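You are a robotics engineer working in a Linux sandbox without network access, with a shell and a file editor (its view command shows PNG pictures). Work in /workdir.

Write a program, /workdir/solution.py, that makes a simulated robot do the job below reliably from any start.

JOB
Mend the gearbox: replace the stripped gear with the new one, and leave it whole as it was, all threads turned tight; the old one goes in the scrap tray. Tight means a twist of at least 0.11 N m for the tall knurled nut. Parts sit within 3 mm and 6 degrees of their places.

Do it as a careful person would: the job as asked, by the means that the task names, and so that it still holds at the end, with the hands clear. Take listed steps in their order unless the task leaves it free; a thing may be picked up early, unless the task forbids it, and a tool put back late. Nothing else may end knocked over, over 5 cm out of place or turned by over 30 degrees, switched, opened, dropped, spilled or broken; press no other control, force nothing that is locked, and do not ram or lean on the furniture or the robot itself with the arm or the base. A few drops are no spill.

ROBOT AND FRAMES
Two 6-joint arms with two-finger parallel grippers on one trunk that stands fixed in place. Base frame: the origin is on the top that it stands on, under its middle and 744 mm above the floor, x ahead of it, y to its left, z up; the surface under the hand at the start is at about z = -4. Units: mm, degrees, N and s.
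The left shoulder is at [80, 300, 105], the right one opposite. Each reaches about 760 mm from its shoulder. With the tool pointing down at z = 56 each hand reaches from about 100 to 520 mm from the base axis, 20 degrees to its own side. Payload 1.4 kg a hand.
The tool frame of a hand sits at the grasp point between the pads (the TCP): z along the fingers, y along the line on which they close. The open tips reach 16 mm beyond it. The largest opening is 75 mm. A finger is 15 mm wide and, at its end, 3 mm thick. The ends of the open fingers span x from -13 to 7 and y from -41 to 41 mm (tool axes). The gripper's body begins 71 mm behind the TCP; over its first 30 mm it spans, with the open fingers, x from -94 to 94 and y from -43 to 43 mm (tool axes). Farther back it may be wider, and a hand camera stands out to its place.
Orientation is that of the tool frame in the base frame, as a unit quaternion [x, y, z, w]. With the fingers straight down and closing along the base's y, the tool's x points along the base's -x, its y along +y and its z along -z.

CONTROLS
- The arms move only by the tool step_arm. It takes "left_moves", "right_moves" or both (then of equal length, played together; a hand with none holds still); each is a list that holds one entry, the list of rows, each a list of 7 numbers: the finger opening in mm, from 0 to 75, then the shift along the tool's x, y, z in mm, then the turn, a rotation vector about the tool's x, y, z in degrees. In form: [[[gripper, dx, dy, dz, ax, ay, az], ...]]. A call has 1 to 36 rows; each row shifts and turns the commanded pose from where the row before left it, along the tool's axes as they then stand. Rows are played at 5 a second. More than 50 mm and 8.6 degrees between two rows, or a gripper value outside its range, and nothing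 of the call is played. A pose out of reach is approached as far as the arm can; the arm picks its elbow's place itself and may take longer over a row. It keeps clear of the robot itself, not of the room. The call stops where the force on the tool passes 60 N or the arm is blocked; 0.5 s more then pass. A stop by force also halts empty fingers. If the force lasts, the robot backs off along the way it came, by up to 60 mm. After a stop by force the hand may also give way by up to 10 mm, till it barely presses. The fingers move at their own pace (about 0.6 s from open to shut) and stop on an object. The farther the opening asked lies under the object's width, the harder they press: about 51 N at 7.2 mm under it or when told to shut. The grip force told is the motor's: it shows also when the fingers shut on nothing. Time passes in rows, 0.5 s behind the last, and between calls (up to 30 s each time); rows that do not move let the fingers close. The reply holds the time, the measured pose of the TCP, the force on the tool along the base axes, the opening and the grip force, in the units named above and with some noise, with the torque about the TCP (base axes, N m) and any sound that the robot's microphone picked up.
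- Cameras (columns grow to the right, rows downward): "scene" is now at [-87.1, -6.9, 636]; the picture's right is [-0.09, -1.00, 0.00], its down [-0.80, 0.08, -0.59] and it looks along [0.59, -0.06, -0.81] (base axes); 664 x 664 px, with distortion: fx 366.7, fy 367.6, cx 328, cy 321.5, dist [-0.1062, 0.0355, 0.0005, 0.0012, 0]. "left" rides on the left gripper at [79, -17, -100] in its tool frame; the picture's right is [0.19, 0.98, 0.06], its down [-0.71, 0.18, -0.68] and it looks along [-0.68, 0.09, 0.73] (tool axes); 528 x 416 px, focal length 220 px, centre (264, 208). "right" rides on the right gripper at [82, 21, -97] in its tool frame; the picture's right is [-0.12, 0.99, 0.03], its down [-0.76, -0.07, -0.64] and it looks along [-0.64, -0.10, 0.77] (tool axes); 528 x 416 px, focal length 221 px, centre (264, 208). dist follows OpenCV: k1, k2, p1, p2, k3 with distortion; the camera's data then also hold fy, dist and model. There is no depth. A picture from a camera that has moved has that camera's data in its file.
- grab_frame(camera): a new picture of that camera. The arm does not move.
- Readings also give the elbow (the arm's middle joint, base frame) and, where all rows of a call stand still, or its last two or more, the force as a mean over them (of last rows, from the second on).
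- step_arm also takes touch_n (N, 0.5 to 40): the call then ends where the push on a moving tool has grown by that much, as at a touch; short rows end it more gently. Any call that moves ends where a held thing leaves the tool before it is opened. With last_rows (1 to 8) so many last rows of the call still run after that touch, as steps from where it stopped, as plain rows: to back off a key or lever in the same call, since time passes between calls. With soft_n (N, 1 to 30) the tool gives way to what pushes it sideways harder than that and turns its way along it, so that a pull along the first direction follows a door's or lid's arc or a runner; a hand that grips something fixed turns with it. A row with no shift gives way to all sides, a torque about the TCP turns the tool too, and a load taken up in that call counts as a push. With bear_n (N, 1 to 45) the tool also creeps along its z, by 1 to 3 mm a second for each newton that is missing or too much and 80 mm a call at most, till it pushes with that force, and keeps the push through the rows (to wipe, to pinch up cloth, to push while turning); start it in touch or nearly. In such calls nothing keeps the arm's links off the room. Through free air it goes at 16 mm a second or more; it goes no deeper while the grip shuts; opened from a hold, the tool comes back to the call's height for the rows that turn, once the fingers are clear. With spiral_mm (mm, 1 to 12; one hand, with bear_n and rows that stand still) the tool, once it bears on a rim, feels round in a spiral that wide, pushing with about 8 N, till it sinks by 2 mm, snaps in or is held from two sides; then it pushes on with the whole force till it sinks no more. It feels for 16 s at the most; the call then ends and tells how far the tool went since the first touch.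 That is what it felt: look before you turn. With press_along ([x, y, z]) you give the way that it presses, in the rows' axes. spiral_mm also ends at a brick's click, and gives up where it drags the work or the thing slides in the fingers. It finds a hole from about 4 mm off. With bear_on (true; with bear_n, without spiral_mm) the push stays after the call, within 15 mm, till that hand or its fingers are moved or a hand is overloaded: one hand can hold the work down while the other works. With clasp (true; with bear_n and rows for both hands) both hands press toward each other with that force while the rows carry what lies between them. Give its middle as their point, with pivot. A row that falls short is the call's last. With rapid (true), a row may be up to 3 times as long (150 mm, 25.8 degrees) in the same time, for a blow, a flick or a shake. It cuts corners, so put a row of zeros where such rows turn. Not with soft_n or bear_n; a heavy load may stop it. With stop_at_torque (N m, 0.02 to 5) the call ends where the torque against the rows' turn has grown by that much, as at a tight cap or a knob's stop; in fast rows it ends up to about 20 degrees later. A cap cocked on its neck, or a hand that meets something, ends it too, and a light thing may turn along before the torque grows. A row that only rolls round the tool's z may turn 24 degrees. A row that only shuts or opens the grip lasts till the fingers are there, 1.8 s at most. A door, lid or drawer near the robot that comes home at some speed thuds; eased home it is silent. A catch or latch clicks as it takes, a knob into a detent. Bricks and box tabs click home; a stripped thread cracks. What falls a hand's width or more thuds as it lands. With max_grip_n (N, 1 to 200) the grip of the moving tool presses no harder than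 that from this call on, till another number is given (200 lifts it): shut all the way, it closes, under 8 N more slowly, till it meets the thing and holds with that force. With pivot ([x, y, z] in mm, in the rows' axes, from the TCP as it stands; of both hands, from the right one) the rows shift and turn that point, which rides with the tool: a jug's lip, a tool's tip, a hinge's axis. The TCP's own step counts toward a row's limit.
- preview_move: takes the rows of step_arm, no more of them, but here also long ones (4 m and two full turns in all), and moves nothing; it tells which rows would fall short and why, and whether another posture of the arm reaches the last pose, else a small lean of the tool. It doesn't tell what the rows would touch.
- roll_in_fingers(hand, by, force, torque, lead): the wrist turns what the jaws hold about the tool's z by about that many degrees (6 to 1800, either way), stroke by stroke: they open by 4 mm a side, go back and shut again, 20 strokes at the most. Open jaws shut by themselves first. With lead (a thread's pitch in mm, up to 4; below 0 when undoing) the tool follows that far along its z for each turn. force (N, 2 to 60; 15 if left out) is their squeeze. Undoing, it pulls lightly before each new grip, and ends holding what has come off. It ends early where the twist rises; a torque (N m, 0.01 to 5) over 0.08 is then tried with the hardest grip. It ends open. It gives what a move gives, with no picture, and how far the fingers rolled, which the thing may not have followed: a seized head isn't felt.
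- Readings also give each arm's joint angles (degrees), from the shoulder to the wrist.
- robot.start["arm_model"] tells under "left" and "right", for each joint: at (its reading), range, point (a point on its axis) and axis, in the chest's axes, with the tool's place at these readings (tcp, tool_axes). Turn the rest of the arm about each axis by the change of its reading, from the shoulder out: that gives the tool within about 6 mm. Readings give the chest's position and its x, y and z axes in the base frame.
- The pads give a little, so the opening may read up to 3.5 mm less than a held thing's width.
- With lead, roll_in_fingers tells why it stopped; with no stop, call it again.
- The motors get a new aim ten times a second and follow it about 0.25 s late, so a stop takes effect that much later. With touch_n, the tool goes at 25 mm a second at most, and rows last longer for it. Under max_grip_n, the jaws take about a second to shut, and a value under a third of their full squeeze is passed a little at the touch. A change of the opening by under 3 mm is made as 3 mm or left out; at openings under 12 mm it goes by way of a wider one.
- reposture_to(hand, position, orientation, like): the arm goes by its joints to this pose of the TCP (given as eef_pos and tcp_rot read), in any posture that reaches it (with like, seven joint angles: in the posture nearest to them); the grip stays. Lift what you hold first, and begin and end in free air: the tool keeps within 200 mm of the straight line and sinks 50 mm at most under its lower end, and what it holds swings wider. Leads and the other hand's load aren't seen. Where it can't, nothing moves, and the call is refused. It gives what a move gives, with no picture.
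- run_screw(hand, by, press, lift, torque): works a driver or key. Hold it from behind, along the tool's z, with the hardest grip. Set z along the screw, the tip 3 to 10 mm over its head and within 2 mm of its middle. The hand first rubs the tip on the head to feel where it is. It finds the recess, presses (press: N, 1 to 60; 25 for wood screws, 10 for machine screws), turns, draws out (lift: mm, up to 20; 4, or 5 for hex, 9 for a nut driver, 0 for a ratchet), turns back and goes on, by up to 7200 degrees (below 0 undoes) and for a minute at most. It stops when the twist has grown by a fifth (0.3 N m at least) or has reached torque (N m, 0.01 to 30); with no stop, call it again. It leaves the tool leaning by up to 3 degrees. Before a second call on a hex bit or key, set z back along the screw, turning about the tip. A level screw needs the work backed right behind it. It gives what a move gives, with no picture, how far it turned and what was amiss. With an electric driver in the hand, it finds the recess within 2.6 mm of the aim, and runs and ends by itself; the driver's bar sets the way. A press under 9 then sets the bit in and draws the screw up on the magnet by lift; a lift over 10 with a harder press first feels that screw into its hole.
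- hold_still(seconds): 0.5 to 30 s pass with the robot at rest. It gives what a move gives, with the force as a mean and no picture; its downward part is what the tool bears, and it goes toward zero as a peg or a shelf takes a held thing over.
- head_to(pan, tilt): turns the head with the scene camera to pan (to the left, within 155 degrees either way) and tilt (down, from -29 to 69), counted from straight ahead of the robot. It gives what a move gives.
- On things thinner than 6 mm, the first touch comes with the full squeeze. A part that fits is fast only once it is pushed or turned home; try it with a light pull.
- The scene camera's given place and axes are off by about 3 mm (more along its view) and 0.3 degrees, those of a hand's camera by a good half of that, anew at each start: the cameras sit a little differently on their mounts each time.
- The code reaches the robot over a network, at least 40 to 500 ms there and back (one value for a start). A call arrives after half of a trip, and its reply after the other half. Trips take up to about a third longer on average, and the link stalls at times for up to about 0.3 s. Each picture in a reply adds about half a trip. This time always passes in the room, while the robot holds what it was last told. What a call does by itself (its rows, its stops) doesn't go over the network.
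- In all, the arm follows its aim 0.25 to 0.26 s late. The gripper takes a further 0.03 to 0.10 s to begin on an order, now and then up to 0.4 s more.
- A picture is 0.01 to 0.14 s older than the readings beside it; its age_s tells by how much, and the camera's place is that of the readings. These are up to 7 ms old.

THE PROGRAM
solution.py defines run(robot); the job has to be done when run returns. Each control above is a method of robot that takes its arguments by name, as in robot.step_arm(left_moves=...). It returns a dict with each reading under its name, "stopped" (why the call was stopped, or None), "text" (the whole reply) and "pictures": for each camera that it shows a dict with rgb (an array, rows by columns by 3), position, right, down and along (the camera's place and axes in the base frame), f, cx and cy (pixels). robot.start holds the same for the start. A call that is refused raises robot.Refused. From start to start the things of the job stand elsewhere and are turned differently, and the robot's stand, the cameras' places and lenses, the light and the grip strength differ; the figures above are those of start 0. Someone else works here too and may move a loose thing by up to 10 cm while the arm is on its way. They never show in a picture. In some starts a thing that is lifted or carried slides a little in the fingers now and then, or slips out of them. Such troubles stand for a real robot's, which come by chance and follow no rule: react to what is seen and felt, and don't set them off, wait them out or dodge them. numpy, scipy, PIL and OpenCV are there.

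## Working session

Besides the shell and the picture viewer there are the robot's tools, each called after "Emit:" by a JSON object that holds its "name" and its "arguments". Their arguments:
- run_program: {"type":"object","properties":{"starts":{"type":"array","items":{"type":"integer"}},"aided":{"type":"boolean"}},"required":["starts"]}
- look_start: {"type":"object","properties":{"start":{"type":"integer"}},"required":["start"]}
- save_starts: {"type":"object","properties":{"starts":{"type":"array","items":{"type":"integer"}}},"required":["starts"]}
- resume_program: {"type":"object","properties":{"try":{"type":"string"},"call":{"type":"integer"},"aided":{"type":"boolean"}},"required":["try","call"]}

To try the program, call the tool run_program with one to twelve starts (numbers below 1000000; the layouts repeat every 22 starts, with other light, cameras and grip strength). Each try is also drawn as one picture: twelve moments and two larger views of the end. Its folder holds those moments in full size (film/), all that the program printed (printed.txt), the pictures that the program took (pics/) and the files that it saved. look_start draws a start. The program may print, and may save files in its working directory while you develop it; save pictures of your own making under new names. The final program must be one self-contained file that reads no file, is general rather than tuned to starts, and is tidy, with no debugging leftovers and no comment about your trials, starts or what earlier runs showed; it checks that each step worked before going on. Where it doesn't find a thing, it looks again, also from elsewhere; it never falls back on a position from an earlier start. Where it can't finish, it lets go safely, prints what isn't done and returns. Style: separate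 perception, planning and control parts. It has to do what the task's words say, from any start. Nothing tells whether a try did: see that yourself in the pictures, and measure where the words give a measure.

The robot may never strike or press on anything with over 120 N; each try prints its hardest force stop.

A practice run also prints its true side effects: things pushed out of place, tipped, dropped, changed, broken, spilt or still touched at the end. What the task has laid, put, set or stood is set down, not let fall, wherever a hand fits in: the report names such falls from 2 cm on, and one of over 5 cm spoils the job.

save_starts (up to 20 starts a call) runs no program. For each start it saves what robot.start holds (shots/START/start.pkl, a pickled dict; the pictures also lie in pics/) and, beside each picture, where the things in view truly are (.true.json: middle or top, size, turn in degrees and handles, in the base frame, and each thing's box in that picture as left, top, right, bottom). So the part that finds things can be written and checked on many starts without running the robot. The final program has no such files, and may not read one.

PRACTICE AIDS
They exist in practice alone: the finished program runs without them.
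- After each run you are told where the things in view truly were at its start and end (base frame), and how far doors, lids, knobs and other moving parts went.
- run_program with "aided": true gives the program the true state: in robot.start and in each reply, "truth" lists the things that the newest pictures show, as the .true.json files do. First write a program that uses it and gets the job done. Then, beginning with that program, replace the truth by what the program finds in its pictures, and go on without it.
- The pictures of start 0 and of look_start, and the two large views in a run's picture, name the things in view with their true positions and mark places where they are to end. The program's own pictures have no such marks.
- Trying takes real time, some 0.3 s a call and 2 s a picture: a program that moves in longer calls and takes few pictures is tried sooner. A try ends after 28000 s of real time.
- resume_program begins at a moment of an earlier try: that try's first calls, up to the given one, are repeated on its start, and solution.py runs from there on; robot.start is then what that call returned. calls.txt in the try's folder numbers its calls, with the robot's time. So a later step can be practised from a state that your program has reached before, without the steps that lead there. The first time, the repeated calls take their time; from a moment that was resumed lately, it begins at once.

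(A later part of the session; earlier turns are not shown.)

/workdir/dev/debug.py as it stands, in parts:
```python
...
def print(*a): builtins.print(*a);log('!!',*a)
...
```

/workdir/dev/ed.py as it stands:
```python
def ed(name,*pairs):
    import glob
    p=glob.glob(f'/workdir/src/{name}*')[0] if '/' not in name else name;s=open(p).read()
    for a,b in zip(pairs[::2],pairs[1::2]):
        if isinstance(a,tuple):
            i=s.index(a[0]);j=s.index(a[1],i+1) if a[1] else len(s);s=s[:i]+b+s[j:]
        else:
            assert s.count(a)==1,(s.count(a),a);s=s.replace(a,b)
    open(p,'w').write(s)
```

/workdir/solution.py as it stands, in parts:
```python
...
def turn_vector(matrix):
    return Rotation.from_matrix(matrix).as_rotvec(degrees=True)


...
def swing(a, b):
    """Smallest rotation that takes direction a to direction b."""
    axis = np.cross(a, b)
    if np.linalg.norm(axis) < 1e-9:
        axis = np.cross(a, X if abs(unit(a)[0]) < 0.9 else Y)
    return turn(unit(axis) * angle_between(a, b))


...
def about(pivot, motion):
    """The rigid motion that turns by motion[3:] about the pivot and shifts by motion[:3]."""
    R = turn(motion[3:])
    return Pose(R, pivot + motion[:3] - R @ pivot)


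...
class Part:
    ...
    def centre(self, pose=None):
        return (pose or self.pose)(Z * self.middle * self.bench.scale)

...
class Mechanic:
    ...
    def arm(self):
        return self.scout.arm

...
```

```bash
cd /workdir && cat src/40_survey.py src/45_parts.py src/50_kinematics.py src/55_tracking.py
```

```text
# =====================================================================================
# Perception: the bench as the head's camera sees it
# =====================================================================================

ROUGH_TABLE, ROUGH_SCALE = -5.0, 0.96  # first guesses, which the hands' cameras correct
WORK_X, WORK_Y = (-150, 680), (-560, 560)


def table_grid(step, height, xs=WORK_X, ys=WORK_Y):
    x, y = np.mgrid[xs[0]:xs[1]:step, ys[0]:ys[1]:step]
    return np.dstack([x, y, np.full(x.shape, height)])


def bare_table(picture):
    """The wide smooth patches of the colour that most of the top before the robot has."""
    logs = np.log(cv2.GaussianBlur(picture.rgb.astype(np.float32), (0, 0), 1.2) + 3)
    chroma = logs[..., :2] - logs[..., 2:]
    pixels = picture.project(table_grid(6, ROUGH_TABLE, (-20, 380), (-230, 230)))
    samples = picture.sample(pixels[picture.shows(pixels)], chroma)
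    usual = np.median(samples, 0)
    for _ in range(4):
        away = np.linalg.norm(samples - usual, axis=1)
        usual = samples[away <= np.median(away)].mean(0)
    smooth = np.hypot(*np.gradient(logs, axis=(0, 1))).max(2) < 0.035
    patches = ndimage.label(ndimage.binary_opening(
        smooth & (np.linalg.norm(chroma - usual, axis=2) < 0.25), np.ones((5, 5))))[0]
    wide = (patches > 0) & (np.bincount(patches.ravel())[patches] > 2500)
    return np.uint8(ndimage.binary_dilation(wide, iterations=2))


def find_gearbox(picture):
    """The pose and the scale of the closed gearbox, or None."""
    def whole(pose):
        seats = [(LID, (0, 0, RIM))] + [(NUT, (x, 0, RIM + EAR)) for x in (-STUD_X, STUD_X)]
        return [Body(FRAME, pose, ROUGH_SCALE)] + [
            Body(shapes, pose @ Pose(p=np.multiply(seat, ROUGH_SCALE)), ROUGH_SCALE)
            for shapes, seat in seats]

    pivot = np.array([-58, 15, BOARD_TOP]) * ROUGH_SCALE
    places = table_grid(7, ROUGH_TABLE + pivot[2], (60, 540), (-400, 400))
    pixels = picture.project(places)
    covered = picture.shows(pixels) & (picture.sample(pixels, bare_table(picture)) == 0)
    places = places[ndimage.uniform_filter(np.float32(covered), 11) > 0.45]
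    attitudes = [turn(Z * yaw) for yaw in range(0, 360, 6)]
    best = 0.55, None
    for guess in scan(picture, whole(Pose())[0], attitudes, pivot, lambda _: places, 3, 12):
        centre = guess(pivot)
        spread = np.diag([6, 6, 0, 0.2, 0.2, 4])
        spread[:3, 2] = 0.04 * (centre - picture.pose.p)
        motion, outline, _ = locate(
            picture, lambda moved: Outline(picture, whole(moved @ guess)), centre, spread)
        if outline.agreement() > best[0]:
            best = outline.agreement(), about(centre, motion) @ guess
    if best[1] is None:
        return None
    eye, pose = picture.pose.p, best[1]
    stretch = (eye[2] - ROUGH_TABLE) / (eye[2] - pose.p[2])
    return upright(eye + (pose.p - eye) * stretch, heading(pose.R @ X)), ROUGH_SCALE * stretch


def find_tray(picture, table):
    """The red tray as a body, or None."""
    places = table_grid(2, table + 0.6 * TRAY_RIM)
    pixels = picture.project(places)
    rgb = picture.sample(pixels, cv2.GaussianBlur(picture.rgb.astype(np.float32), (0, 0), 0.7))
    red = picture.shows(pixels) & (rgb[..., 0] > np.maximum(1.75 * rgb[..., 1], rgb[..., 2]) + 8)
    red = cv2.morphologyEx(np.uint8(red), cv2.MORPH_OPEN, np.ones((3, 3)))
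    for contour in cv2.findContours(red, cv2.RETR_EXTERNAL, cv2.CHAIN_APPROX_NONE)[0]:
        rim = places[contour[:, 0, 1], contour[:, 0, 0], :2].astype(np.float32)
        centre, size, yaw = cv2.minAreaRect(rim)
        if 75 < min(size) < 125 and 105 < max(size) < 165:
            return Body(tray_shapes(*size), upright((*centre, table), yaw))
    return None


class FloorPlan:
    """Where the table is seen to be bare, and where things stand that aren't accounted for."""

    STEP = 3

    def __init__(self, picture, table, known):
        self.places = table_grid(self.STEP, table)
        pixels = picture.project(self.places)
        shown = picture.shows(pixels)
        bare = shown & (picture.sample(pixels, bare_table(picture)) > 0)
        odd = shown & ~bare
        for body in known:
            odd[odd] = ~body.hides(picture.pose.p, self.places[odd], 6)
        self._patches = ndimage.label(ndimage.binary_opening(odd, np.ones((4, 4))))[0]
        self._areas = np.bincount(self._patches.ravel()) * self.STEP ** 2
        self._colours = picture.sample(pixels, picture.rgb)
        strange = (self._patches > 0) & (self._areas[self._patches] > 5000)
        self._bare_round = ndimage.distance_transform_edt(bare) * self.STEP
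        self._from_strange = self.STEP * (ndimage.distance_transform_edt(~strange)
                                          - ndimage.distance_transform_edt(strange))

    def _read(self, table, points):
        cells = (np.asarray(points)[..., :2] - [WORK_X[0], WORK_Y[0]]) / self.STEP
        cells = np.clip(np.round(cells), 0, np.subtract(table.shape, 1)).astype(int)
        return table[cells[..., 0], cells[..., 1]]

    def bare_round(self, points):
        """Radius of the bare patch under each point."""
        return self._read(self._bare_round, points)

    def shun(self, point):
        """Take it that the table isn't bare at a point after all."""
        self._bare_round = np.minimum(self._bare_round, level_distance(self.places, point) - 30)

    def from_strange(self, points):
        """Level distance from each point to the nearest large odd patch; below zero within one."""
        return self._read(self._from_strange, points)

    def specks(self, part):
        """Middles of the odd patches that may be this part, the likeliest first."""
        footprint = np.prod(np.ptp(part.body(Pose()).hull[:, :2], axis=0) + 6)
        found = []
        for label in np.flatnonzero((self._areas > footprint / 6) & (self._areas < footprint * 5)):
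            patch = self._patches == label
            border = ndimage.binary_dilation(patch, iterations=3) & ~patch
            merit = (part.has_colour(np.median(self._colours[patch], 0))
                     + 2 * np.mean(self._bare_round[border] > 0)
                     - abs(np.log(self._areas[label] / footprint)))
            found.append((merit, self.places[patch].mean(0)))
        return [middle for _, middle in sorted(found, key=lambda entry: -entry[0])]
# =====================================================================================
# Perception: the parts
# =====================================================================================


def doubt_of(level_mm, height_mm, tilt_degrees, yaw_degrees):
    return np.diag([level_mm, level_mm, height_mm, tilt_degrees, tilt_degrees, yaw_degrees]) ** 2.0


VIEW_DOUBT = doubt_of(0.6, 0.6, 0.4, 0.4)  # between the pictures of one hand
BORNE_OUT = 0.5  # how well several pictures have to agree with a pose


class Sighting:
    """A part's pose as one picture shows it, from a guess with some doubt about its bulk."""

    def __init__(self, picture, part, guess, doubt, tries=450):
        screens = part.bench.things(part) + picture.hands

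        def outline_at(moved):
            return Outline(picture, [part.body(moved @ guess)], screens, 0.6)

        pivot = part.centre(guess)
        spread = np.linalg.cholesky(doubt + 1e-6 * np.eye(6))
        motion, self.outline, covariance = locate(picture, outline_at, pivot, spread, tries)
        self.pose = about(pivot, motion) @ guess
        self.doubt = covariance
        self.shown = len(self.outline) >= 30
        self.agreement = self.outline.agreement(part.tolerance) * min(1, len(self.outline) / 40)
        self.good = self.shown and self.agreement > 0.55 and self._coloured(picture, part, screens)

    def _coloured(self, picture, part, screens):
        centre = part.centre(self.pose)
        points = centre + 0.65 * (part.body(self.pose).hull - centre)
        points = points[picture.shows(picture.project(points))]
        for body in screens:
            points = points[~body.hides(picture.pose.p, points, 0.6)]
        colours = picture.sample(picture.project(points), picture.rgb)
        return len(points) < 8 or part.has_colour(np.median(colours, 0).astype(float))


def triangulate(pictures, part, pose, doubt):
    """A part's pose from several pictures, and how well they all bear it out, from 0 to 1."""
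    drift = np.minimum(VIEW_DOUBT, doubt)
    for picture in pictures:
        seen = Sighting(picture, part, pose, doubt)
        if seen.good:
            pose, doubt = seen.pose, seen.doubt + drift
    checks = [Sighting(picture, part, pose, VIEW_DOUBT, tries=0) for picture in pictures]
    if sum(seen.good for seen in checks) < 2:
        return pose, 0.0
    agreements = [seen.agreement for seen in checks if seen.shown]
    return pose, 0.75 * np.mean(agreements) + 0.25 * min(agreements)


def resting_attitudes(part):
    def yaws(tilt):
        if part.round and tilt % 180 == 0:
            return [0]
        return range(0, 180, 10) if tilt % 90 == 0 else range(0, 360, 20)
    return [turn(Z * yaw) @ turn(X * tilt) for tilt in part.rests for yaw in yaws(tilt)]


def guess_poses(picture, part, around, radius):
    """Poses at which a part may lie near a point, as far as the edges of one picture tell."""
    bench, eye = part.bench, picture.pose.p
    pixels = np.mgrid[6:picture.size[0] - 6:3, 6:picture.size[1] - 6:3].reshape(2, -1).T
    ground = picture.on_level(pixels, bench.table)
    share = np.min([body.entry(eye, ground) for body in bench.things(part)], 0)
    ground = eye + (ground - eye) * share[:, None]
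    ground = ground[(level_distance(ground, around) < radius)
                    & (bench.floor_plan.from_strange(ground) > -25)]
    for body in picture.hands:
        ground = ground[~body.hides(eye, ground, 2)]
    pivot, body = part.centre(Pose()), part.body(Pose())

    def places_for(attitude):
        rise = -((body.hull - pivot) @ attitude[2]).min()
        return ground + (eye - ground) * rise / (eye[2] - ground[:, 2:])

    return scan(picture, body, resting_attitudes(part), pivot, places_for, 2, 9)


def spot_part(pictures, part, around, radius):
    """The pose of a part near a point, where several pictures agree on one; else None."""
    bench, found = part.bench, [(BORNE_OUT, None)]
    others = bench.things(part)
    if level_distance(part.seat.p, around) < radius:
        pose, merit = triangulate(pictures, part, part.seat, doubt_of(1, 4, 2, 1))
        found.append((merit + 0.1, pose))
    for index, picture in enumerate(pictures):
        for guess in guess_poses(picture, part, around, radius):
            apart = min(body.gap_to(part.body(guess), 5) for body in others) > 4
            doubt = doubt_of(3, 2, 2, 8) if apart else doubt_of(4, 6, 10, 8)
            if Sighting(picture, part, guess, doubt).good:
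                pose, merit = triangulate(pictures[index:] + pictures[:index], part, guess, doubt)
                if bench.has_room_for(part, pose):
                    found.append((merit - 0.08 * (not apart), pose))
    return max(found, key=lambda entry: entry[0])[1]


def signs_of_bore(picture, nut, pose):
    """Above zero if a picture speaks for a nut's bore being at its underside, else below.

    The bore shows as a spot, dark or glinting, in the middle of an end; the top is plain."""
    pose = Sighting(picture, nut, pose, VIEW_DOUBT, tries=0).pose
    eye = pose.inv(picture.pose.p) / nut.bench.scale
    end, sign = (Z * NUT_HEIGHT, -1) if eye[2] > nut.middle else (Z * 0, 1)
    near, across = level(heading(eye)), level(heading(eye) + 90)
    points = pose(nut.bench.scale * np.array(
        [[end + a * near + b * across for b in (-4.2, 0, 4.2)] for a in (-1.5, -0.5, 0.5, 1.5)]))
    facing, pixels = -sign * unit(eye - end)[2], picture.project(points)
    if facing < 0.27 or not picture.shows(pixels).all() or any(
            body.hides(picture.pose.p, points[0]).any()
            for body in nut.bench.things(nut) + picture.hands):
        return 0.0
    spot = np.abs(np.log(picture.sample(pixels).mean(2)) @ [-1, 2, -1]).max()
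    return sign * facing * (min(spot, 0.3) - 0.15)


def shows_tray(picture, bench, screens):
    """Whether the tray's floor is red all over, as far as it shows where it is thought to be."""
    corners = bench.tray.shapes[0].hull[:8]
    spread = np.mgrid[-1:1:9j, -1:1:9j].reshape(2, -1).T * (corners[:, :2].max(0) - 22)
    points = bench.tray.pose(np.c_[spread, np.full(len(spread), TRAY_FLOOR + 2)])
    points = points[picture.shows(picture.project(points))]
    for body in screens + picture.hands:
        points = points[~body.hides(picture.pose.p, points, 3)]
    colours = picture.sample(picture.project(points), picture.rgb).astype(float)
    return len(points) > 10 and np.mean(colours[:, 0] > 1.3 * colours[:, 1]) > 0.9
# =====================================================================================
# Kinematics, and where the hands truly are
# =====================================================================================


class Chain:
    """The arm as its motors know it."""

    USED = [0, 1, 3, 4, 5, 6]

    def __init__(self, model, chest):
        self.rest = np.array(model["at"])[self.USED]
        self.low, self.high = np.array(model["range"])[self.USED].T
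        self.points = chest(np.array(model["point"])[self.USED])
        self.axes = unit(np.array(model["axis"])[self.USED]) @ chest.R.T
        axes = Rotation.from_matrix(np.array(model["tool_axes"]).T).as_matrix()
        self.tool = chest @ Pose(axes, model["tcp"])

    @property
    def base(self):
        return self.points[0]

    def forward(self, joints):
        """The tool's pose, and a point and the direction of each joint's axis."""
        moved, points, axes = Pose(), [], []
        for point, axis, angle in zip(self.points, self.axes, joints - self.rest):
            points.append(moved(point))
            axes.append(moved.R @ axis)
            R = turn(axis * angle)
            moved = moved @ Pose(R, point - R @ point)
        return moved @ self.tool, np.array(points), np.array(axes)

    def slopes(self, joints):
        """The tool's pose, and its change for a degree of each joint."""
        tool, points, axes = self.forward(joints)
        return tool, np.vstack([np.radians(np.cross(axes, tool.p - points)).T, axes.T])

    def inverse(self, goal, joints=None):
        """Joint angles for a pose, whatever their ranges; None if there are none."""
        if joints is None:
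            joints = self.rest.copy()
            swivel = heading(goal.p - self.base) - heading(self.tool.p - self.base)
            joints[0] += wrap(swivel) * self.axes[0, 2]
            tool, _, axes = self.forward(joints)
            joints[5] += heading(tool.R.T @ goal.R @ X) * (axes[5] @ tool.R @ Z)
        balance = np.array([1, 1, 1, 3.5, 3.5, 3.5])
        for _ in range(25):
            tool, slopes = self.slopes(joints)
            error, slopes = tool.change_to(goal) * balance, slopes * balance[:, None]
            if np.abs(error).max() < 0.02:
                return np.r_[joints[:5], wrap(joints[5])]
            step = np.linalg.solve(slopes.T @ slopes + 0.003 * np.eye(6), slopes.T @ error)
            joints = joints + step * min(1, 25 / np.abs(step).max())
        return None

    def room(self, joints):
        """Degrees left to the nearest end of a range, or to a nearly straight elbow."""
        if joints is None:
            return -90.0
        return float(min((joints - self.low).min(), (self.high - joints).min(), joints[2] - 22))


class HandEstimate:
    """A Kalman filter for what lies between a hand's readings and its true pose."""

    OFFSET, BASE, MOUNT, SAG, PLAY, SIZE = (
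        slice(0, 6), slice(6, 9), slice(9, 15), slice(15, 21), slice(21, 27), 27)
    PLAY_DEGREES = np.array([0.08, 0.06, 0.05, 0.07, 0.09, 0.08])
    BACKLASH = np.array([0.13, 0, 0, 0, 0, 0])  # degrees by which a link trails its motor

    def __init__(self, chain, mount):
        self.chain, self.given_mount = chain, mount
        self.state, self.slack = np.zeros(28), np.zeros(6)
        self.state[self.SAG] = [0, 0.08, 0.03, 0.25, 0.07, 0]
        self.covariance = np.diag(np.r_[[2.5] * 6, [9] * 3, [1.7] * 3, [0.17] * 3,
                                        0, 0.06, 0.05, 0.1, 0.08, 0, self.PLAY_DEGREES, 0] ** 2)

    def joint_errors(self, joints, state):
        tool, points, axes = self.chain.forward(joints)
        levers = np.einsum("ij,ij->i", np.cross(tool(-120 * Z) - points, -Z), axes) / 100
        return state[self.OFFSET] + state[self.PLAY] + state[self.SAG] * levers + self.slack

    def true_tool(self, joints, state=None):
        state = self.state if state is None else state
        tool = self.chain.forward(joints + self.joint_errors(joints, state))[0]
        return tool.shifted(state[self.BASE])

    def mount(self, state=None):
        """The camera's pose in the tool's frame."""
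        state = self.state if state is None else state
        return about(np.zeros(3), state[self.MOUNT]) @ self.given_mount

    def joints_for(self, tool, near=None):
        """The joint readings at which the tool truly has this pose."""
        joints = self.chain.inverse(tool.shifted(-self.state[self.BASE]), near)
        if joints is None:
            return None
        return joints - self.joint_errors(joints - self.state[self.OFFSET], self.state)

    def moved(self, travel):
        """A joint that has turned may rest anywhere in its play, and other postures err otherwise."""
        self.slack = np.clip(self.slack - travel, -self.BACKLASH, self.BACKLASH)
        travel, keep, growth = np.abs(travel), np.ones(28), np.zeros(28)
        keep[self.PLAY] = np.exp(-travel / 0.3 - 0.05)
        growth[self.PLAY] = self.PLAY_DEGREES ** 2 * (1 - keep[self.PLAY] ** 2)
        growth[self.BASE] = 0.04 ** 2 * travel[:5].max()
        growth[self.OFFSET] = 0.01 ** 2 * travel[:5].max()
        self.state *= keep
        self.covariance = self.covariance * np.outer(keep, keep) + np.diag(growth)

    def linearise(self, function, state):
        value = function(state)
        return value, np.array([(function(state + way) - value) * 100
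                                for way in np.eye(28) * 0.01]).T

    def doubt(self, function):
        slopes = self.linearise(function, self.state)[1]
        return slopes @ self.covariance @ slopes.T

    def observe(self, error_of, noise):
        """Take in a measurement: error_of(state) is zero for the true state, up to the noise."""
        state = self.state
        for _ in range(3):
            error, slopes = self.linearise(error_of, state)
            gain = np.linalg.solve(slopes @ self.covariance @ slopes.T + noise,
                                   slopes @ self.covariance).T
            before, state = state, self.state - gain @ (error + slopes @ (self.state - state))
            if np.abs(state - before).max() < 0.5:
                break
        rest = np.eye(28) - gain @ slopes
        self.state = state
        self.covariance = rest @ self.covariance @ rest.T + gain @ noise @ gain.T
# =====================================================================================
# Perception: what a hand's camera tells of the hand
# =====================================================================================


def calibrate_mount(picture, estimate, opening):
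    """Correct the camera's place on the hand by the fingers, which have to be wide open."""
    picture.pose = mount = estimate.mount()
    body, pivot = Body(fingers(opening) + PALM), np.zeros(3)
    motion, outline, doubt = locate(picture, lambda moved: Outline(picture, [body.at(moved)]),
                                    pivot, np.diag([2, 2, 2, 0.05, 0.05, 0.05]), 600, slack=2)
    if outline.agreement() > 0.4:
        seen = mount.inv @ about(pivot, motion)
        estimate.observe(lambda state: Pose().change_to(estimate.mount(state) @ seen),
                         doubt + doubt_of(0.2, 0.2, 9, 9))


def track_gearbox(picture, estimate, joints, bench):
    """Correct the hand's pose, and the gearbox's size, by where the picture shows the gearbox."""
    tool, mount, origin = estimate.true_tool(joints), estimate.mount(), bench.gearbox.p
    picture.pose = tool @ mount
    marks = [bench.frame] + ([bench.lid.body()] if bench.lid.state == SEATED else [])
    screens = picture.hands + [part.body() for part in bench.parts if part.state != LOST
                               and (part is not bench.lid or part.state != SEATED)]

    def apparent_tool(state):
        camera = estimate.true_tool(joints, state) @ estimate.mount(state)
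        size = 1 + state[estimate.SIZE] / 100
        return Pose(camera.R, origin + (camera.p - origin) / size) @ mount.inv

    def outline_at(moved):
        return Outline(picture, [body.at(moved @ body.pose) for body in marks], screens)

    if len(outline_at(Pose())) < 100:
        return False
    doubt = estimate.doubt(lambda state: tool.change_to(apparent_tool(state)))
    spread = np.linalg.cholesky(doubt + doubt_of(1, 1, 0.3, 0.3))
    motion, outline, doubt = locate(picture, outline_at, tool.p, spread, 1500, slack=4)
    if outline.agreement() < 0.5:
        return False
    seen = about(tool.p, motion).inv @ tool
    estimate.observe(lambda state: seen.change_to(apparent_tool(state)),
                     2 * doubt + doubt_of(0.12, 0.12, 0.06, 0.06))
    bench.scale *= 1 + estimate.state[estimate.SIZE] / 100
    estimate.state[estimate.SIZE] = 0
    return True
```

```bash
cd /workdir/dev && python - <<'E'
from ed import ed
ed('50','"""A joint that has turned may rest anywhere in its play, and other postures err otherwise."""','"""A turned joint may rest anywhere in its play, and other postures err otherwise."""')
ed('60','"""The allowed option whose price plus its cost is lowest, or None; from (price, option) pairs."""','"""Of (price, option) pairs, the allowed option whose price plus cost is lowest, or None."""',
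'''            drawn = [end + (arm.tucked - end) * [0, 1, 1, 1, 1, 0] * retreat for end in (first, last)]
''','''            share = np.array([0, 1, 1, 1, 1, 0]) * retreat
            drawn = [end + (arm.tucked - end) * share for end in (first, last)]
''')
E
cd /workdir && ./build.sh && awk 'length>100' solution.py; cat build.sh; python -m pyflakes solution.py 2>&1 | head
```

```text
2215 solution.py
        """How awkward a pose is, from which the hand is to rise straight; infinite if impossible."""
            pose = about(part.centre(pose), np.r_[0, 0, 0, turn_vector(swing(pose.R @ Z, Z))]) @ pose
#!/bin/bash
# usage: build.sh [extra files]
cd /workdir; python - "$@" <<'P'
import glob,sys
open('solution.py','w').write('\n\n'.join(open(f).read() for f in sorted(glob.glob('src/*.py')))+''.join(open(f).read() for f in sys.argv[1:]))
P
python -m pyflakes solution.py 2>/dev/null; python -c "import ast;ast.parse(open('/workdir/solution.py').read())"; wc -l solution.py
python3.13: No module named pyflakes
```

```bash
cd /workdir/dev && python - <<'E'
from ed import ed
ed('60','"""How awkward a pose is, from which the hand is to rise straight; infinite if impossible."""','"""How awkward a pose and a straight rise from it are; infinite if impossible."""')
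ed('75','''            pose = about(part.centre(pose), np.r_[0, 0, 0, turn_vector(swing(pose.R @ Z, Z))]) @ pose
''','''            righting = np.r_[0, 0, 0, turn_vector(swing(pose.R @ Z, Z))]
            pose = about(part.centre(pose), righting) @ pose
''')
E
cd /workdir && ./build.sh && awk 'length>100' solution.py; python - <<'E'
import ast,collections,re
src=open('/workdir/solution.py').read()
t=ast.parse(src)
names=collections.Counter(re.findall(r'[A-Za-z_][A-Za-z_0-9]*',src))
for n in ast.walk(t):
    if isinstance(n,(ast.FunctionDef,ast.ClassDef)) and names[n.name]<2: print('unused def',n.name)
    if isinstance(n,ast.Name) and isinstance(n.ctx,ast.Store) and names[n.id]<2: print('unused',n.id)
    if isinstance(n,ast.Attribute) and isinstance(n.ctx,ast.Store) and names[n.attr]<2: print('unused attr',n.attr)
for f in ast.walk(t):
    if isinstance(f,ast.FunctionDef):
        loads={n.id for n in ast.walk(f) if isinstance(n,ast.Name) and isinstance(n.ctx,ast.Load)}
        st={n.id for n in ast.walk(f) if isinstance(n,ast.Name) and isinstance(n.ctx,ast.Store)}|{a.arg for a in f.args.args}
        u=st-loads-{'_','self'}
        if u: print(f.name,u)
E
cp -r src bak/src24
```

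```text
2216 solution.py
unused def __matmul__
unused def __call__
unused def __len__
edges {'eye'}
edges {'eye'}
handle {'approach'}
has_colour {'rgb'}
```

Emit:
{"name": "run_program", "arguments": {"starts": [89,90,91,92,93,94,95,96,97,98,99,100], "aided": false}}

```text
start 89: the program ran to its end; ended at 970 s after 786 calls; force stops 0; side effects: none; picture: runs/024_start89/film.png
truly, at the start (base frame, mm): new gear middle [214.0, -42.0, 9.0], turned 79.0 degrees; gearbox lid middle [325.0, 55.0, 80.0], turned -91.0 degrees; tall knurled nut middle [326.0, 102.0, 84.0], turned 52.0 degrees; tall knurled nut middle [324.0, 7.0, 84.0], turned 138.0 degrees; scrap top [380.0, -131.0, 1.0], turned -148.0 degrees; scrap tray middle [380.0, -131.0, 10.0], turned -148.0 degrees; gearbox leaflet middle [586.0, 149.0, 123.0], turned -93.0 degrees
truly, at the end (base frame, mm): gearbox lid middle [325.0, 56.0, 80.0], turned -91.0 degrees; tall knurled nut middle [326.0, 102.0, 83.0], turned 62.0 degrees; tall knurled nut middle [324.0, 7.0, 83.0], turned 67.0 degrees; stripped gear middle [382.0, -133.0, 13.0], turned 133.0 degrees; scrap top [380.0, -131.0, 1.0], turned -148.0 degrees; scrap tray middle [380.0, -131.0, 10.0], turned -148.0 degrees; gearbox leaflet middle [586.0, 149.0, 123.0], turned -93.0 degrees
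Trouble: the lid isn't where it should be.
The inner nut is tight, at 0.31 N m.
The outer nut is tight, at 0.44 N m.
The gearbox is mended.

start 90: the program ran to its end; ended at 973 s after 745 calls; force stops 0; side effects: none; picture: runs/024_start90/film.png
truly, at the start (base frame, mm): new gear middle [136.0, -21.0, 2.0], turned -174.0 degrees; gearbox lid middle [228.0, 48.0, 72.0], turned -85.0 degrees; tall knurled nut middle [225.0, 94.0, 75.0], turned -85.0 degrees; tall knurled nut middle [232.0, 1.0, 75.0], turned -85.0 degrees; scrap top [335.0, -157.0, -5.0], turned -85.0 degrees; scrap tray middle [335.0, -157.0, 4.0], turned -85.0 degrees; gearbox leaflet middle [512.0, 88.0, 130.0], turned -92.0 degrees
truly, at the end (base frame, mm): gearbox lid middle [229.0, 47.0, 72.0], turned -86.0 degrees; tall knurled nut middle [225.0, 94.0, 75.0], turned 61.0 degrees; tall knurled nut middle [232.0, 1.0, 75.0], turned -154.0 degrees; stripped gear middle [339.0, -158.0, 6.0], turned -136.0 degrees; scrap top [334.0, -157.0, -5.0], turned -85.0 degrees; scrap tray middle [334.0, -157.0, 4.0], turned -85.0 degrees; gearbox leaflet middle [512.0, 88.0, 130.0], turned -92.0 degrees
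The inner nut is tight, at 0.24 N m.
The outer nut is tight, at 0.19 N m.
The gearbox is mended.

start 91: the program ran to its end; ended at 956 s after 706 calls; force stops 0; side effects: none; picture: runs/024_start91/film.png
truly, at the start (base frame, mm): new gear middle [88.0, -98.0, 4.0], turned -69.0 degrees; gearbox lid middle [301.0, 47.0, 74.0], turned -83.0 degrees; tall knurled nut middle [295.0, 93.0, 76.0], turned -83.0 degrees; tall knurled nut middle [306.0, 1.0, 76.0], turned -83.0 degrees; scrap top [388.0, -82.0, -4.0], turned -11.0 degrees; gearbox leaflet middle [526.0, 232.0, 125.0], turned -87.0 degrees; scrap tray middle [388.0, -82.0, 6.0], turned -11.0 degrees
truly, at the end (base frame, mm): gearbox lid middle [300.0, 47.0, 74.0], turned -84.0 degrees; tall knurled nut middle [295.0, 93.0, 76.0], turned 179.0 degrees; tall knurled nut middle [306.0, 1.0, 76.0], turned -117.0 degrees; stripped gear middle [387.0, -82.0, 8.0], turned 159.0 degrees; scrap top [388.0, -82.0, -4.0], turned -11.0 degrees; gearbox leaflet middle [526.0, 232.0, 125.0], turned -87.0 degrees; scrap tray middle [388.0, -82.0, 6.0], turned -11.0 degrees
The inner nut is tight, at 0.24 N m.
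The outer nut is tight, at 0.26 N m.
The gearbox is mended.

start 92: the program ran to its end; ended at 1152 s after 793 calls; force stops 0; side effects: none; picture: runs/024_start92/film.png
truly, at the start (base frame, mm): new gear middle [217.0, 112.0, 6.0], turned 177.0 degrees; gearbox lid middle [289.0, 142.0, 78.0], turned -87.0 degrees; tall knurled nut middle [287.0, 189.0, 82.0], turned 153.0 degrees; tall knurled nut middle [292.0, 94.0, 82.0], turned 94.0 degrees; scrap top [369.0, 4.0, -2.0], turned -163.0 degrees; gearbox leaflet middle [589.0, 135.0, 125.0], turned -88.0 degrees; scrap tray middle [369.0, 4.0, 8.0], turned -163.0 degrees
truly, at the end (base frame, mm): gearbox lid middle [289.0, 143.0, 77.0], turned -88.0 degrees; tall knurled nut middle [287.0, 189.0, 80.0], turned 1.0 degrees; tall knurled nut middle [292.0, 94.0, 80.0], turned -157.0 degrees; stripped gear middle [370.0, 1.0, 10.0], turned -103.0 degrees; scrap top [369.0, 4.0, -2.0], turned -163.0 degrees; scrap tray middle [369.0, 4.0, 8.0], turned -163.0 degrees; gearbox leaflet middle [589.0, 135.0, 125.0], turned -88.0 degrees
The inner nut is tight, at 0.27 N m.
Trouble: the outer nut isn't down in its seat.
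The outer nut is tight, at 0.34 N m.
The gearbox is mended.

start 93: the program ran to its end; ended at 916 s after 676 calls; force stops 0; side effects: none; picture: runs/024_start93/film.png
truly, at the start (base frame, mm): new gear middle [225.0, 32.0, 11.0], turned 131.0 degrees; gearbox lid middle [274.0, 107.0, 77.0], turned -91.0 degrees; tall knurled nut middle [275.0, 151.0, 81.0], turned 70.0 degrees; tall knurled nut middle [273.0, 62.0, 80.0], turned -91.0 degrees; scrap top [359.0, -94.0, 3.0], turned -88.0 degrees; gearbox leaflet middle [567.0, 239.0, 131.0], turned -95.0 degrees; scrap tray middle [359.0, -94.0, 13.0], turned -88.0 degrees
truly, at the end (base frame, mm): gearbox lid middle [273.0, 107.0, 77.0], turned -91.0 degrees; tall knurled nut middle [275.0, 151.0, 80.0], turned 164.0 degrees; tall knurled nut middle [273.0, 62.0, 80.0], turned 87.0 degrees; stripped gear middle [360.0, -96.0, 15.0], turned -10.0 degrees; scrap top [359.0, -94.0, 3.0], turned -88.0 degrees; scrap tray middle [359.0, -94.0, 13.0], turned -88.0 degrees; gearbox leaflet middle [567.0, 239.0, 131.0], turned -95.0 degrees
The inner nut is tight, at 0.40 N m.
The outer nut is tight, at 0.44 N m.
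The gearbox is mended.

start 94: the program ran to its end; ended at 796 s after 625 calls; force stops 0; side effects: none; picture: runs/024_start94/film.png
truly, at the start (base frame, mm): new gear middle [240.0, -34.0, 8.0], turned 72.0 degrees; gearbox lid middle [321.0, 46.0, 77.0], turned -87.0 degrees; tall knurled nut middle [319.0, 92.0, 80.0], turned -87.0 degrees; tall knurled nut middle [323.0, 0.0, 80.0], turned 19.0 degrees; scrap top [427.0, -179.0, 0.0], turned -93.0 degrees; scrap tray middle [427.0, -179.0, 9.0], turned -93.0 degrees; gearbox leaflet middle [577.0, 192.0, 131.0], turned -91.0 degrees
truly, at the end (base frame, mm): gearbox lid middle [320.0, 47.0, 77.0], turned -88.0 degrees; tall knurled nut middle [319.0, 92.0, 80.0], turned -153.0 degrees; tall knurled nut middle [323.0, 0.0, 80.0], turned 162.0 degrees; stripped gear middle [430.0, -180.0, 12.0], turned -112.0 degrees; scrap top [427.0, -179.0, 0.0], turned -93.0 degrees; scrap tray middle [427.0, -179.0, 9.0], turned -93.0 degrees; gearbox leaflet middle [577.0, 192.0, 131.0], turned -91.0 degrees
The inner nut is tight, at 0.48 N m.
The outer nut is tight, at 0.36 N m.
The gearbox is mended.

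start 95: the program ran to its end; ended at 898 s after 715 calls; force stops 0; side effects: none; picture: runs/024_start95/film.png
truly, at the start (base frame, mm): new gear middle [367.0, 88.0, 5.0], turned 80.0 degrees; gearbox lid middle [269.0, 116.0, 76.0], turned -91.0 degrees; tall knurled nut middle [270.0, 163.0, 79.0], turned -91.0 degrees; tall knurled nut middle [267.0, 68.0, 79.0], turned -91.0 degrees; scrap top [369.0, -94.0, -3.0], turned -91.0 degrees; scrap tray middle [369.0, -94.0, 6.0], turned -91.0 degrees; gearbox leaflet middle [557.0, 73.0, 127.0], turned -98.0 degrees
truly, at the end (base frame, mm): gearbox lid middle [268.0, 116.0, 76.0], turned -91.0 degrees; tall knurled nut middle [270.0, 163.0, 79.0], turned 14.0 degrees; tall knurled nut middle [267.0, 68.0, 79.0], turned -176.0 degrees; stripped gear middle [371.0, -95.0, 8.0], turned 170.0 degrees; scrap top [369.0, -94.0, -3.0], turned -91.0 degrees; scrap tray middle [369.0, -94.0, 6.0], turned -91.0 degrees; gearbox leaflet middle [557.0, 73.0, 127.0], turned -98.0 degrees
The inner nut is tight, at 0.34 N m.
The outer nut is tight, at 0.34 N m.
The gearbox is mended.

start 96: the program ran to its end; ended at 874 s after 744 calls; force stops 0; side effects: none; picture: runs/024_start96/film.png
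truly, at the start (base frame, mm): new gear middle [172.0, -117.0, 2.0], turned -82.0 degrees; gearbox lid middle [255.0, 15.0, 72.0], turned -94.0 degrees; tall knurled nut middle [258.0, 62.0, 75.0], turned -94.0 degrees; tall knurled nut middle [251.0, -31.0, 76.0], turned -153.0 degrees; scrap top [290.0, -179.0, -6.0], turned 18.0 degrees; scrap tray middle [290.0, -179.0, 4.0], turned 18.0 degrees; gearbox leaflet middle [522.0, -49.0, 118.0], turned -103.0 degrees
truly, at the end (base frame, mm): gearbox lid middle [256.0, 16.0, 72.0], turned -94.0 degrees; tall knurled nut middle [258.0, 62.0, 75.0], turned -154.0 degrees; tall knurled nut middle [251.0, -31.0, 75.0], turned 177.0 degrees; stripped gear middle [291.0, -180.0, 6.0], turned 138.0 degrees; scrap top [290.0, -179.0, -6.0], turned 18.0 degrees; scrap tray middle [290.0, -179.0, 4.0], turned 18.0 degrees; gearbox leaflet middle [522.0, -49.0, 118.0], turned -103.0 degrees
The inner nut is tight, at 0.62 N m.
The outer nut is tight, at 0.53 N m.
The gearbox is mended.

start 97: the program ran to its end; ended at 1294 s after 985 calls; force stops 0; side effects: none; picture: runs/024_start97/film.png
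truly, at the start (base frame, mm): new gear middle [225.0, -4.0, 8.0], turned 69.0 degrees; gearbox lid middle [310.0, 70.0, 75.0], turned -96.0 degrees; tall knurled nut middle [315.0, 115.0, 78.0], turned 63.0 degrees; tall knurled nut middle [305.0, 25.0, 78.0], turned -96.0 degrees; scrap top [339.0, -98.0, 0.0], turned 87.0 degrees; scrap tray middle [339.0, -98.0, 10.0], turned 87.0 degrees; gearbox leaflet middle [567.0, 15.0, 134.0], turned -92.0 degrees
truly, at the end (base frame, mm): gearbox lid middle [309.0, 70.0, 75.0], turned -97.0 degrees; tall knurled nut middle [315.0, 115.0, 78.0], turned -51.0 degrees; tall knurled nut middle [305.0, 25.0, 78.0], turned 164.0 degrees; stripped gear middle [340.0, -99.0, 11.0], turned -34.0 degrees; scrap top [339.0, -98.0, 0.0], turned 87.0 degrees; scrap tray middle [339.0, -98.0, 10.0], turned 87.0 degrees
Trouble: the left hand stopped: stopped in row 16 (left hand): the held thing left the tool; the commanded pose is now the measured one.
Trouble: the fingers didn't close on the outer nut.
Trouble: the left hand stopped: stopped in row 18 (left hand): the held thing left the tool; the commanded pose is now the measured one.
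Trouble: the left hand stopped: stopped in row 4 (left hand): the held thing left the tool; the commanded pose is now the measured one.
Trouble: the inner nut isn't down in its seat.
The inner nut is tight, at 0.34 N m.
The outer nut is tight, at 0.23 N m.
The gearbox is mended.

start 98: the program ran to its end; ended at 843 s after 581 calls; force stops 0; side effects: none; picture: runs/024_start98/film.png
truly, at the start (base frame, mm): new gear middle [17.0, 136.0, 9.0], turned 69.0 degrees; gearbox lid middle [252.0, 134.0, 76.0], turned -85.0 degrees; tall knurled nut middle [248.0, 178.0, 79.0], turned -85.0 degrees; tall knurled nut middle [255.0, 89.0, 80.0], turned 108.0 degrees; scrap top [326.0, -26.0, 2.0], turned -100.0 degrees; gearbox leaflet middle [575.0, 90.0, 136.0], turned -87.0 degrees; scrap tray middle [326.0, -26.0, 12.0], turned -100.0 degrees
truly, at the end (base frame, mm): gearbox lid middle [251.0, 134.0, 76.0], turned -85.0 degrees; tall knurled nut middle [248.0, 178.0, 79.0], turned -71.0 degrees; tall knurled nut middle [255.0, 89.0, 79.0], turned -5.0 degrees; stripped gear middle [326.0, -25.0, 13.0], turned -100.0 degrees; scrap top [326.0, -26.0, 2.0], turned -100.0 degrees; scrap tray middle [326.0, -26.0, 12.0], turned -100.0 degrees; gearbox leaflet middle [575.0, 90.0, 136.0], turned -87.0 degrees
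The inner nut is tight, at 0.25 N m.
The outer nut is tight, at 0.23 N m.
The gearbox is mended.

start 99: the program ran to its end; ended at 848 s after 703 calls; force stops 0; side effects: none; picture: runs/024_start99/film.png
truly, at the start (base frame, mm): new gear middle [209.0, 88.0, 10.0], turned 0.0 degrees; gearbox lid middle [332.0, 87.0, 79.0], turned -94.0 degrees; tall knurled nut middle [335.0, 134.0, 82.0], turned -94.0 degrees; tall knurled nut middle [329.0, 41.0, 84.0], turned 109.0 degrees; scrap top [330.0, -128.0, 2.0], turned -133.0 degrees; scrap tray middle [330.0, -128.0, 12.0], turned -133.0 degrees; gearbox leaflet middle [604.0, -26.0, 135.0], turned -88.0 degrees
truly, at the end (base frame, mm): gearbox lid middle [331.0, 87.0, 79.0], turned -94.0 degrees; tall knurled nut middle [335.0, 134.0, 82.0], turned -69.0 degrees; tall knurled nut middle [329.0, 41.0, 82.0], turned 140.0 degrees; stripped gear middle [331.0, -130.0, 14.0], turned -14.0 degrees; scrap top [330.0, -128.0, 2.0], turned -133.0 degrees; scrap tray middle [330.0, -128.0, 12.0], turned -133.0 degrees
The inner nut is tight, at 0.54 N m.
The outer nut is tight, at 0.31 N m.
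The gearbox is mended.

start 100: the program ran to its end; ended at 978 s after 671 calls; force stops 0; side effects: none; picture: runs/024_start100/film.png
truly, at the start (base frame, mm): new gear middle [155.0, -85.0, 7.0], turned -167.0 degrees; gearbox lid middle [321.0, 111.0, 75.0], turned -89.0 degrees; tall knurled nut middle [320.0, 157.0, 78.0], turned -89.0 degrees; tall knurled nut middle [321.0, 66.0, 78.0], turned 13.0 degrees; scrap top [418.0, -108.0, -1.0], turned -88.0 degrees; scrap tray middle [418.0, -108.0, 9.0], turned -88.0 degrees; gearbox leaflet middle [601.0, 163.0, 122.0], turned -84.0 degrees
truly, at the end (base frame, mm): gearbox lid middle [320.0, 112.0, 75.0], turned -89.0 degrees; tall knurled nut middle [320.0, 157.0, 78.0], turned -180.0 degrees; tall knurled nut middle [321.0, 66.0, 78.0], turned -77.0 degrees; stripped gear middle [418.0, -108.0, 11.0], turned -98.0 degrees; scrap top [418.0, -108.0, -1.0], turned -88.0 degrees; scrap tray middle [418.0, -108.0, 9.0], turned -88.0 degrees; gearbox leaflet middle [601.0, 163.0, 122.0], turned -84.0 degrees
The inner nut is tight, at 0.34 N m.
The outer nut is tight, at 0.52 N m.
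The gearbox is mended.
```

View /workdir/runs/024_start97/film.png

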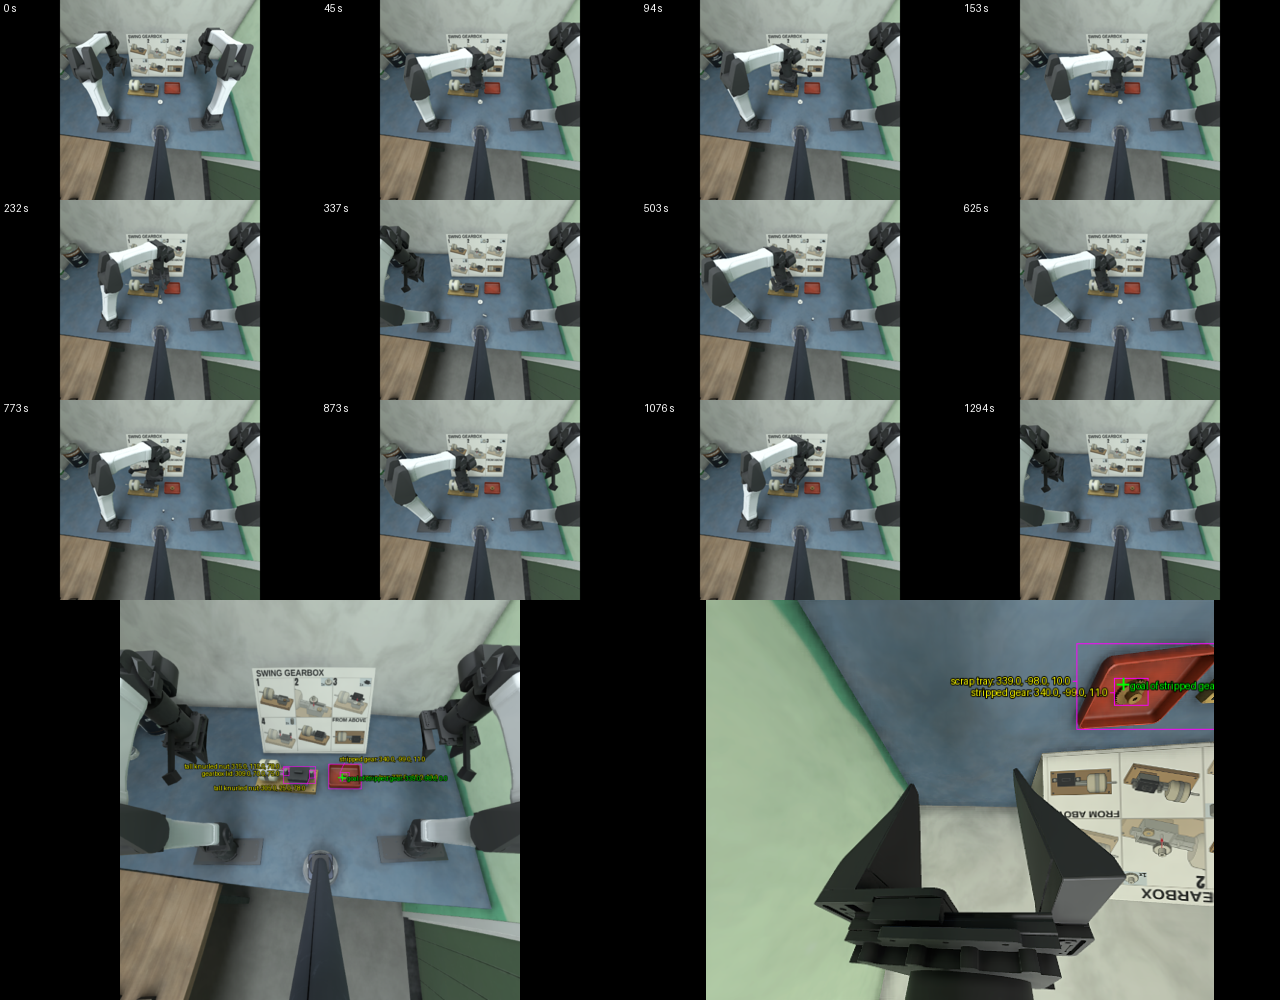

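```bash
cd /workdir; ls runs/024_start92 runs/024_start92/film; ls runs/024_start92/pics | wc -l; tail -5 runs/024_start92/calls.txt; cat runs/024_start92/printed.txt
```

```text
runs/024_start92:
calls.txt
film
film.png
pics
printed.txt
solution.py

runs/024_start92/film:
00_0s.png
01_43s.png
02_86s.png
03_136s.png
04_192s.png
05_301s.png
06_423s.png
07_612s.png
08_717s.png
09_884s.png
10_958s.png
11_1152s.png
110
789 1143.6 s step_arm
790 1144.9 s step_arm
791 1147.2 s step_arm
792 1147.5 s grab_frame
793 1151.6 s step_arm
The inner nut is tight, at 0.27 N m.
Trouble: the outer nut isn't down in its seat.
The outer nut is tight, at 0.34 N m.
The gearbox is mended.
```

```bash
cd /workdir && grep -n grab_frame runs/024_start92/calls.txt | tail -22; ls runs/024_start92/pics | grep png | tail -22; cat dev/grid.py
```

```text
351:351 546.4 s grab_frame
361:361 558.1 s grab_frame
372:372 570.8 s grab_frame
383:383 583.1 s grab_frame
396:396 597.5 s grab_frame
408:408 610.7 s grab_frame
422:422 627.5 s grab_frame
424:424 631.0 s grab_frame
587:587 860.0 s grab_frame
592:592 866.3 s grab_frame
603:603 882.1 s grab_frame
618:618 900.3 s grab_frame
623:623 908.4 s grab_frame
624:624 909.1 s grab_frame
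630:630 916.3 s grab_frame
632:632 918.9 s grab_frame
634:634 921.7 s grab_frame
639:639 928.9 s grab_frame
641:641 931.4 s grab_frame
643:643 934.0 s grab_frame
645:645 938.5 s grab_frame
792:792 1147.5 s grab_frame
395_left.png
406_left.png
417_left.png
429_left.png
442_left.png
454_left.png
469_left.png
471_left.png
640_left.png
645_left.png
656_left.png
672_left.png
677_scene.png
678_scene.png
684_left.png
686_left.png
688_left.png
693_left.png
695_left.png
697_left.png
699_left.png
850_left.png
import sys,cv2,numpy as np
def grid(ims,cols,out):
    h=max(i.shape[0] for i in ims);w=max(i.shape[1] for i in ims)
    ims=[cv2.copyMakeBorder(i,0,h-i.shape[0],0,w-i.shape[1],0) for i in ims]
    while len(ims)%cols: ims.append(ims[0]*0)
    cv2.imwrite(out,np.vstack([np.hstack(ims[i:i+cols]) for i in range(0,len(ims),cols)]))
if __name__=='__main__':
    cols=int(sys.argv[1]);sc=float(sys.argv[2]);ims=[];crop=None;a=sys.argv[3:]
    if ',' in a[0]: crop=list(map(int,a[0].split(',')));a=a[1:]
    for f in a:
        im=cv2.imread(f)
        if crop: im=im[crop[1]:crop[3],crop[0]:crop[2]]
        im=cv2.resize(im,None,fx=sc,fy=sc,interpolation=cv2.INTER_CUBIC if sc>1 else cv2.INTER_AREA)
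        cv2.putText(im,f.split('/')[-1][:-4],(3,14),0,.45,(0,255,255),1);ims.append(im)
    grid(ims,cols,'/workdir/dev/a.png')
```

```bash
cd /workdir/runs/024_start92/pics && python /workdir/dev/grid.py 3 0.9 645_left.png 656_left.png 672_left.png 684_left.png 693_left.png 699_left.png
```

```text
(no output)
```

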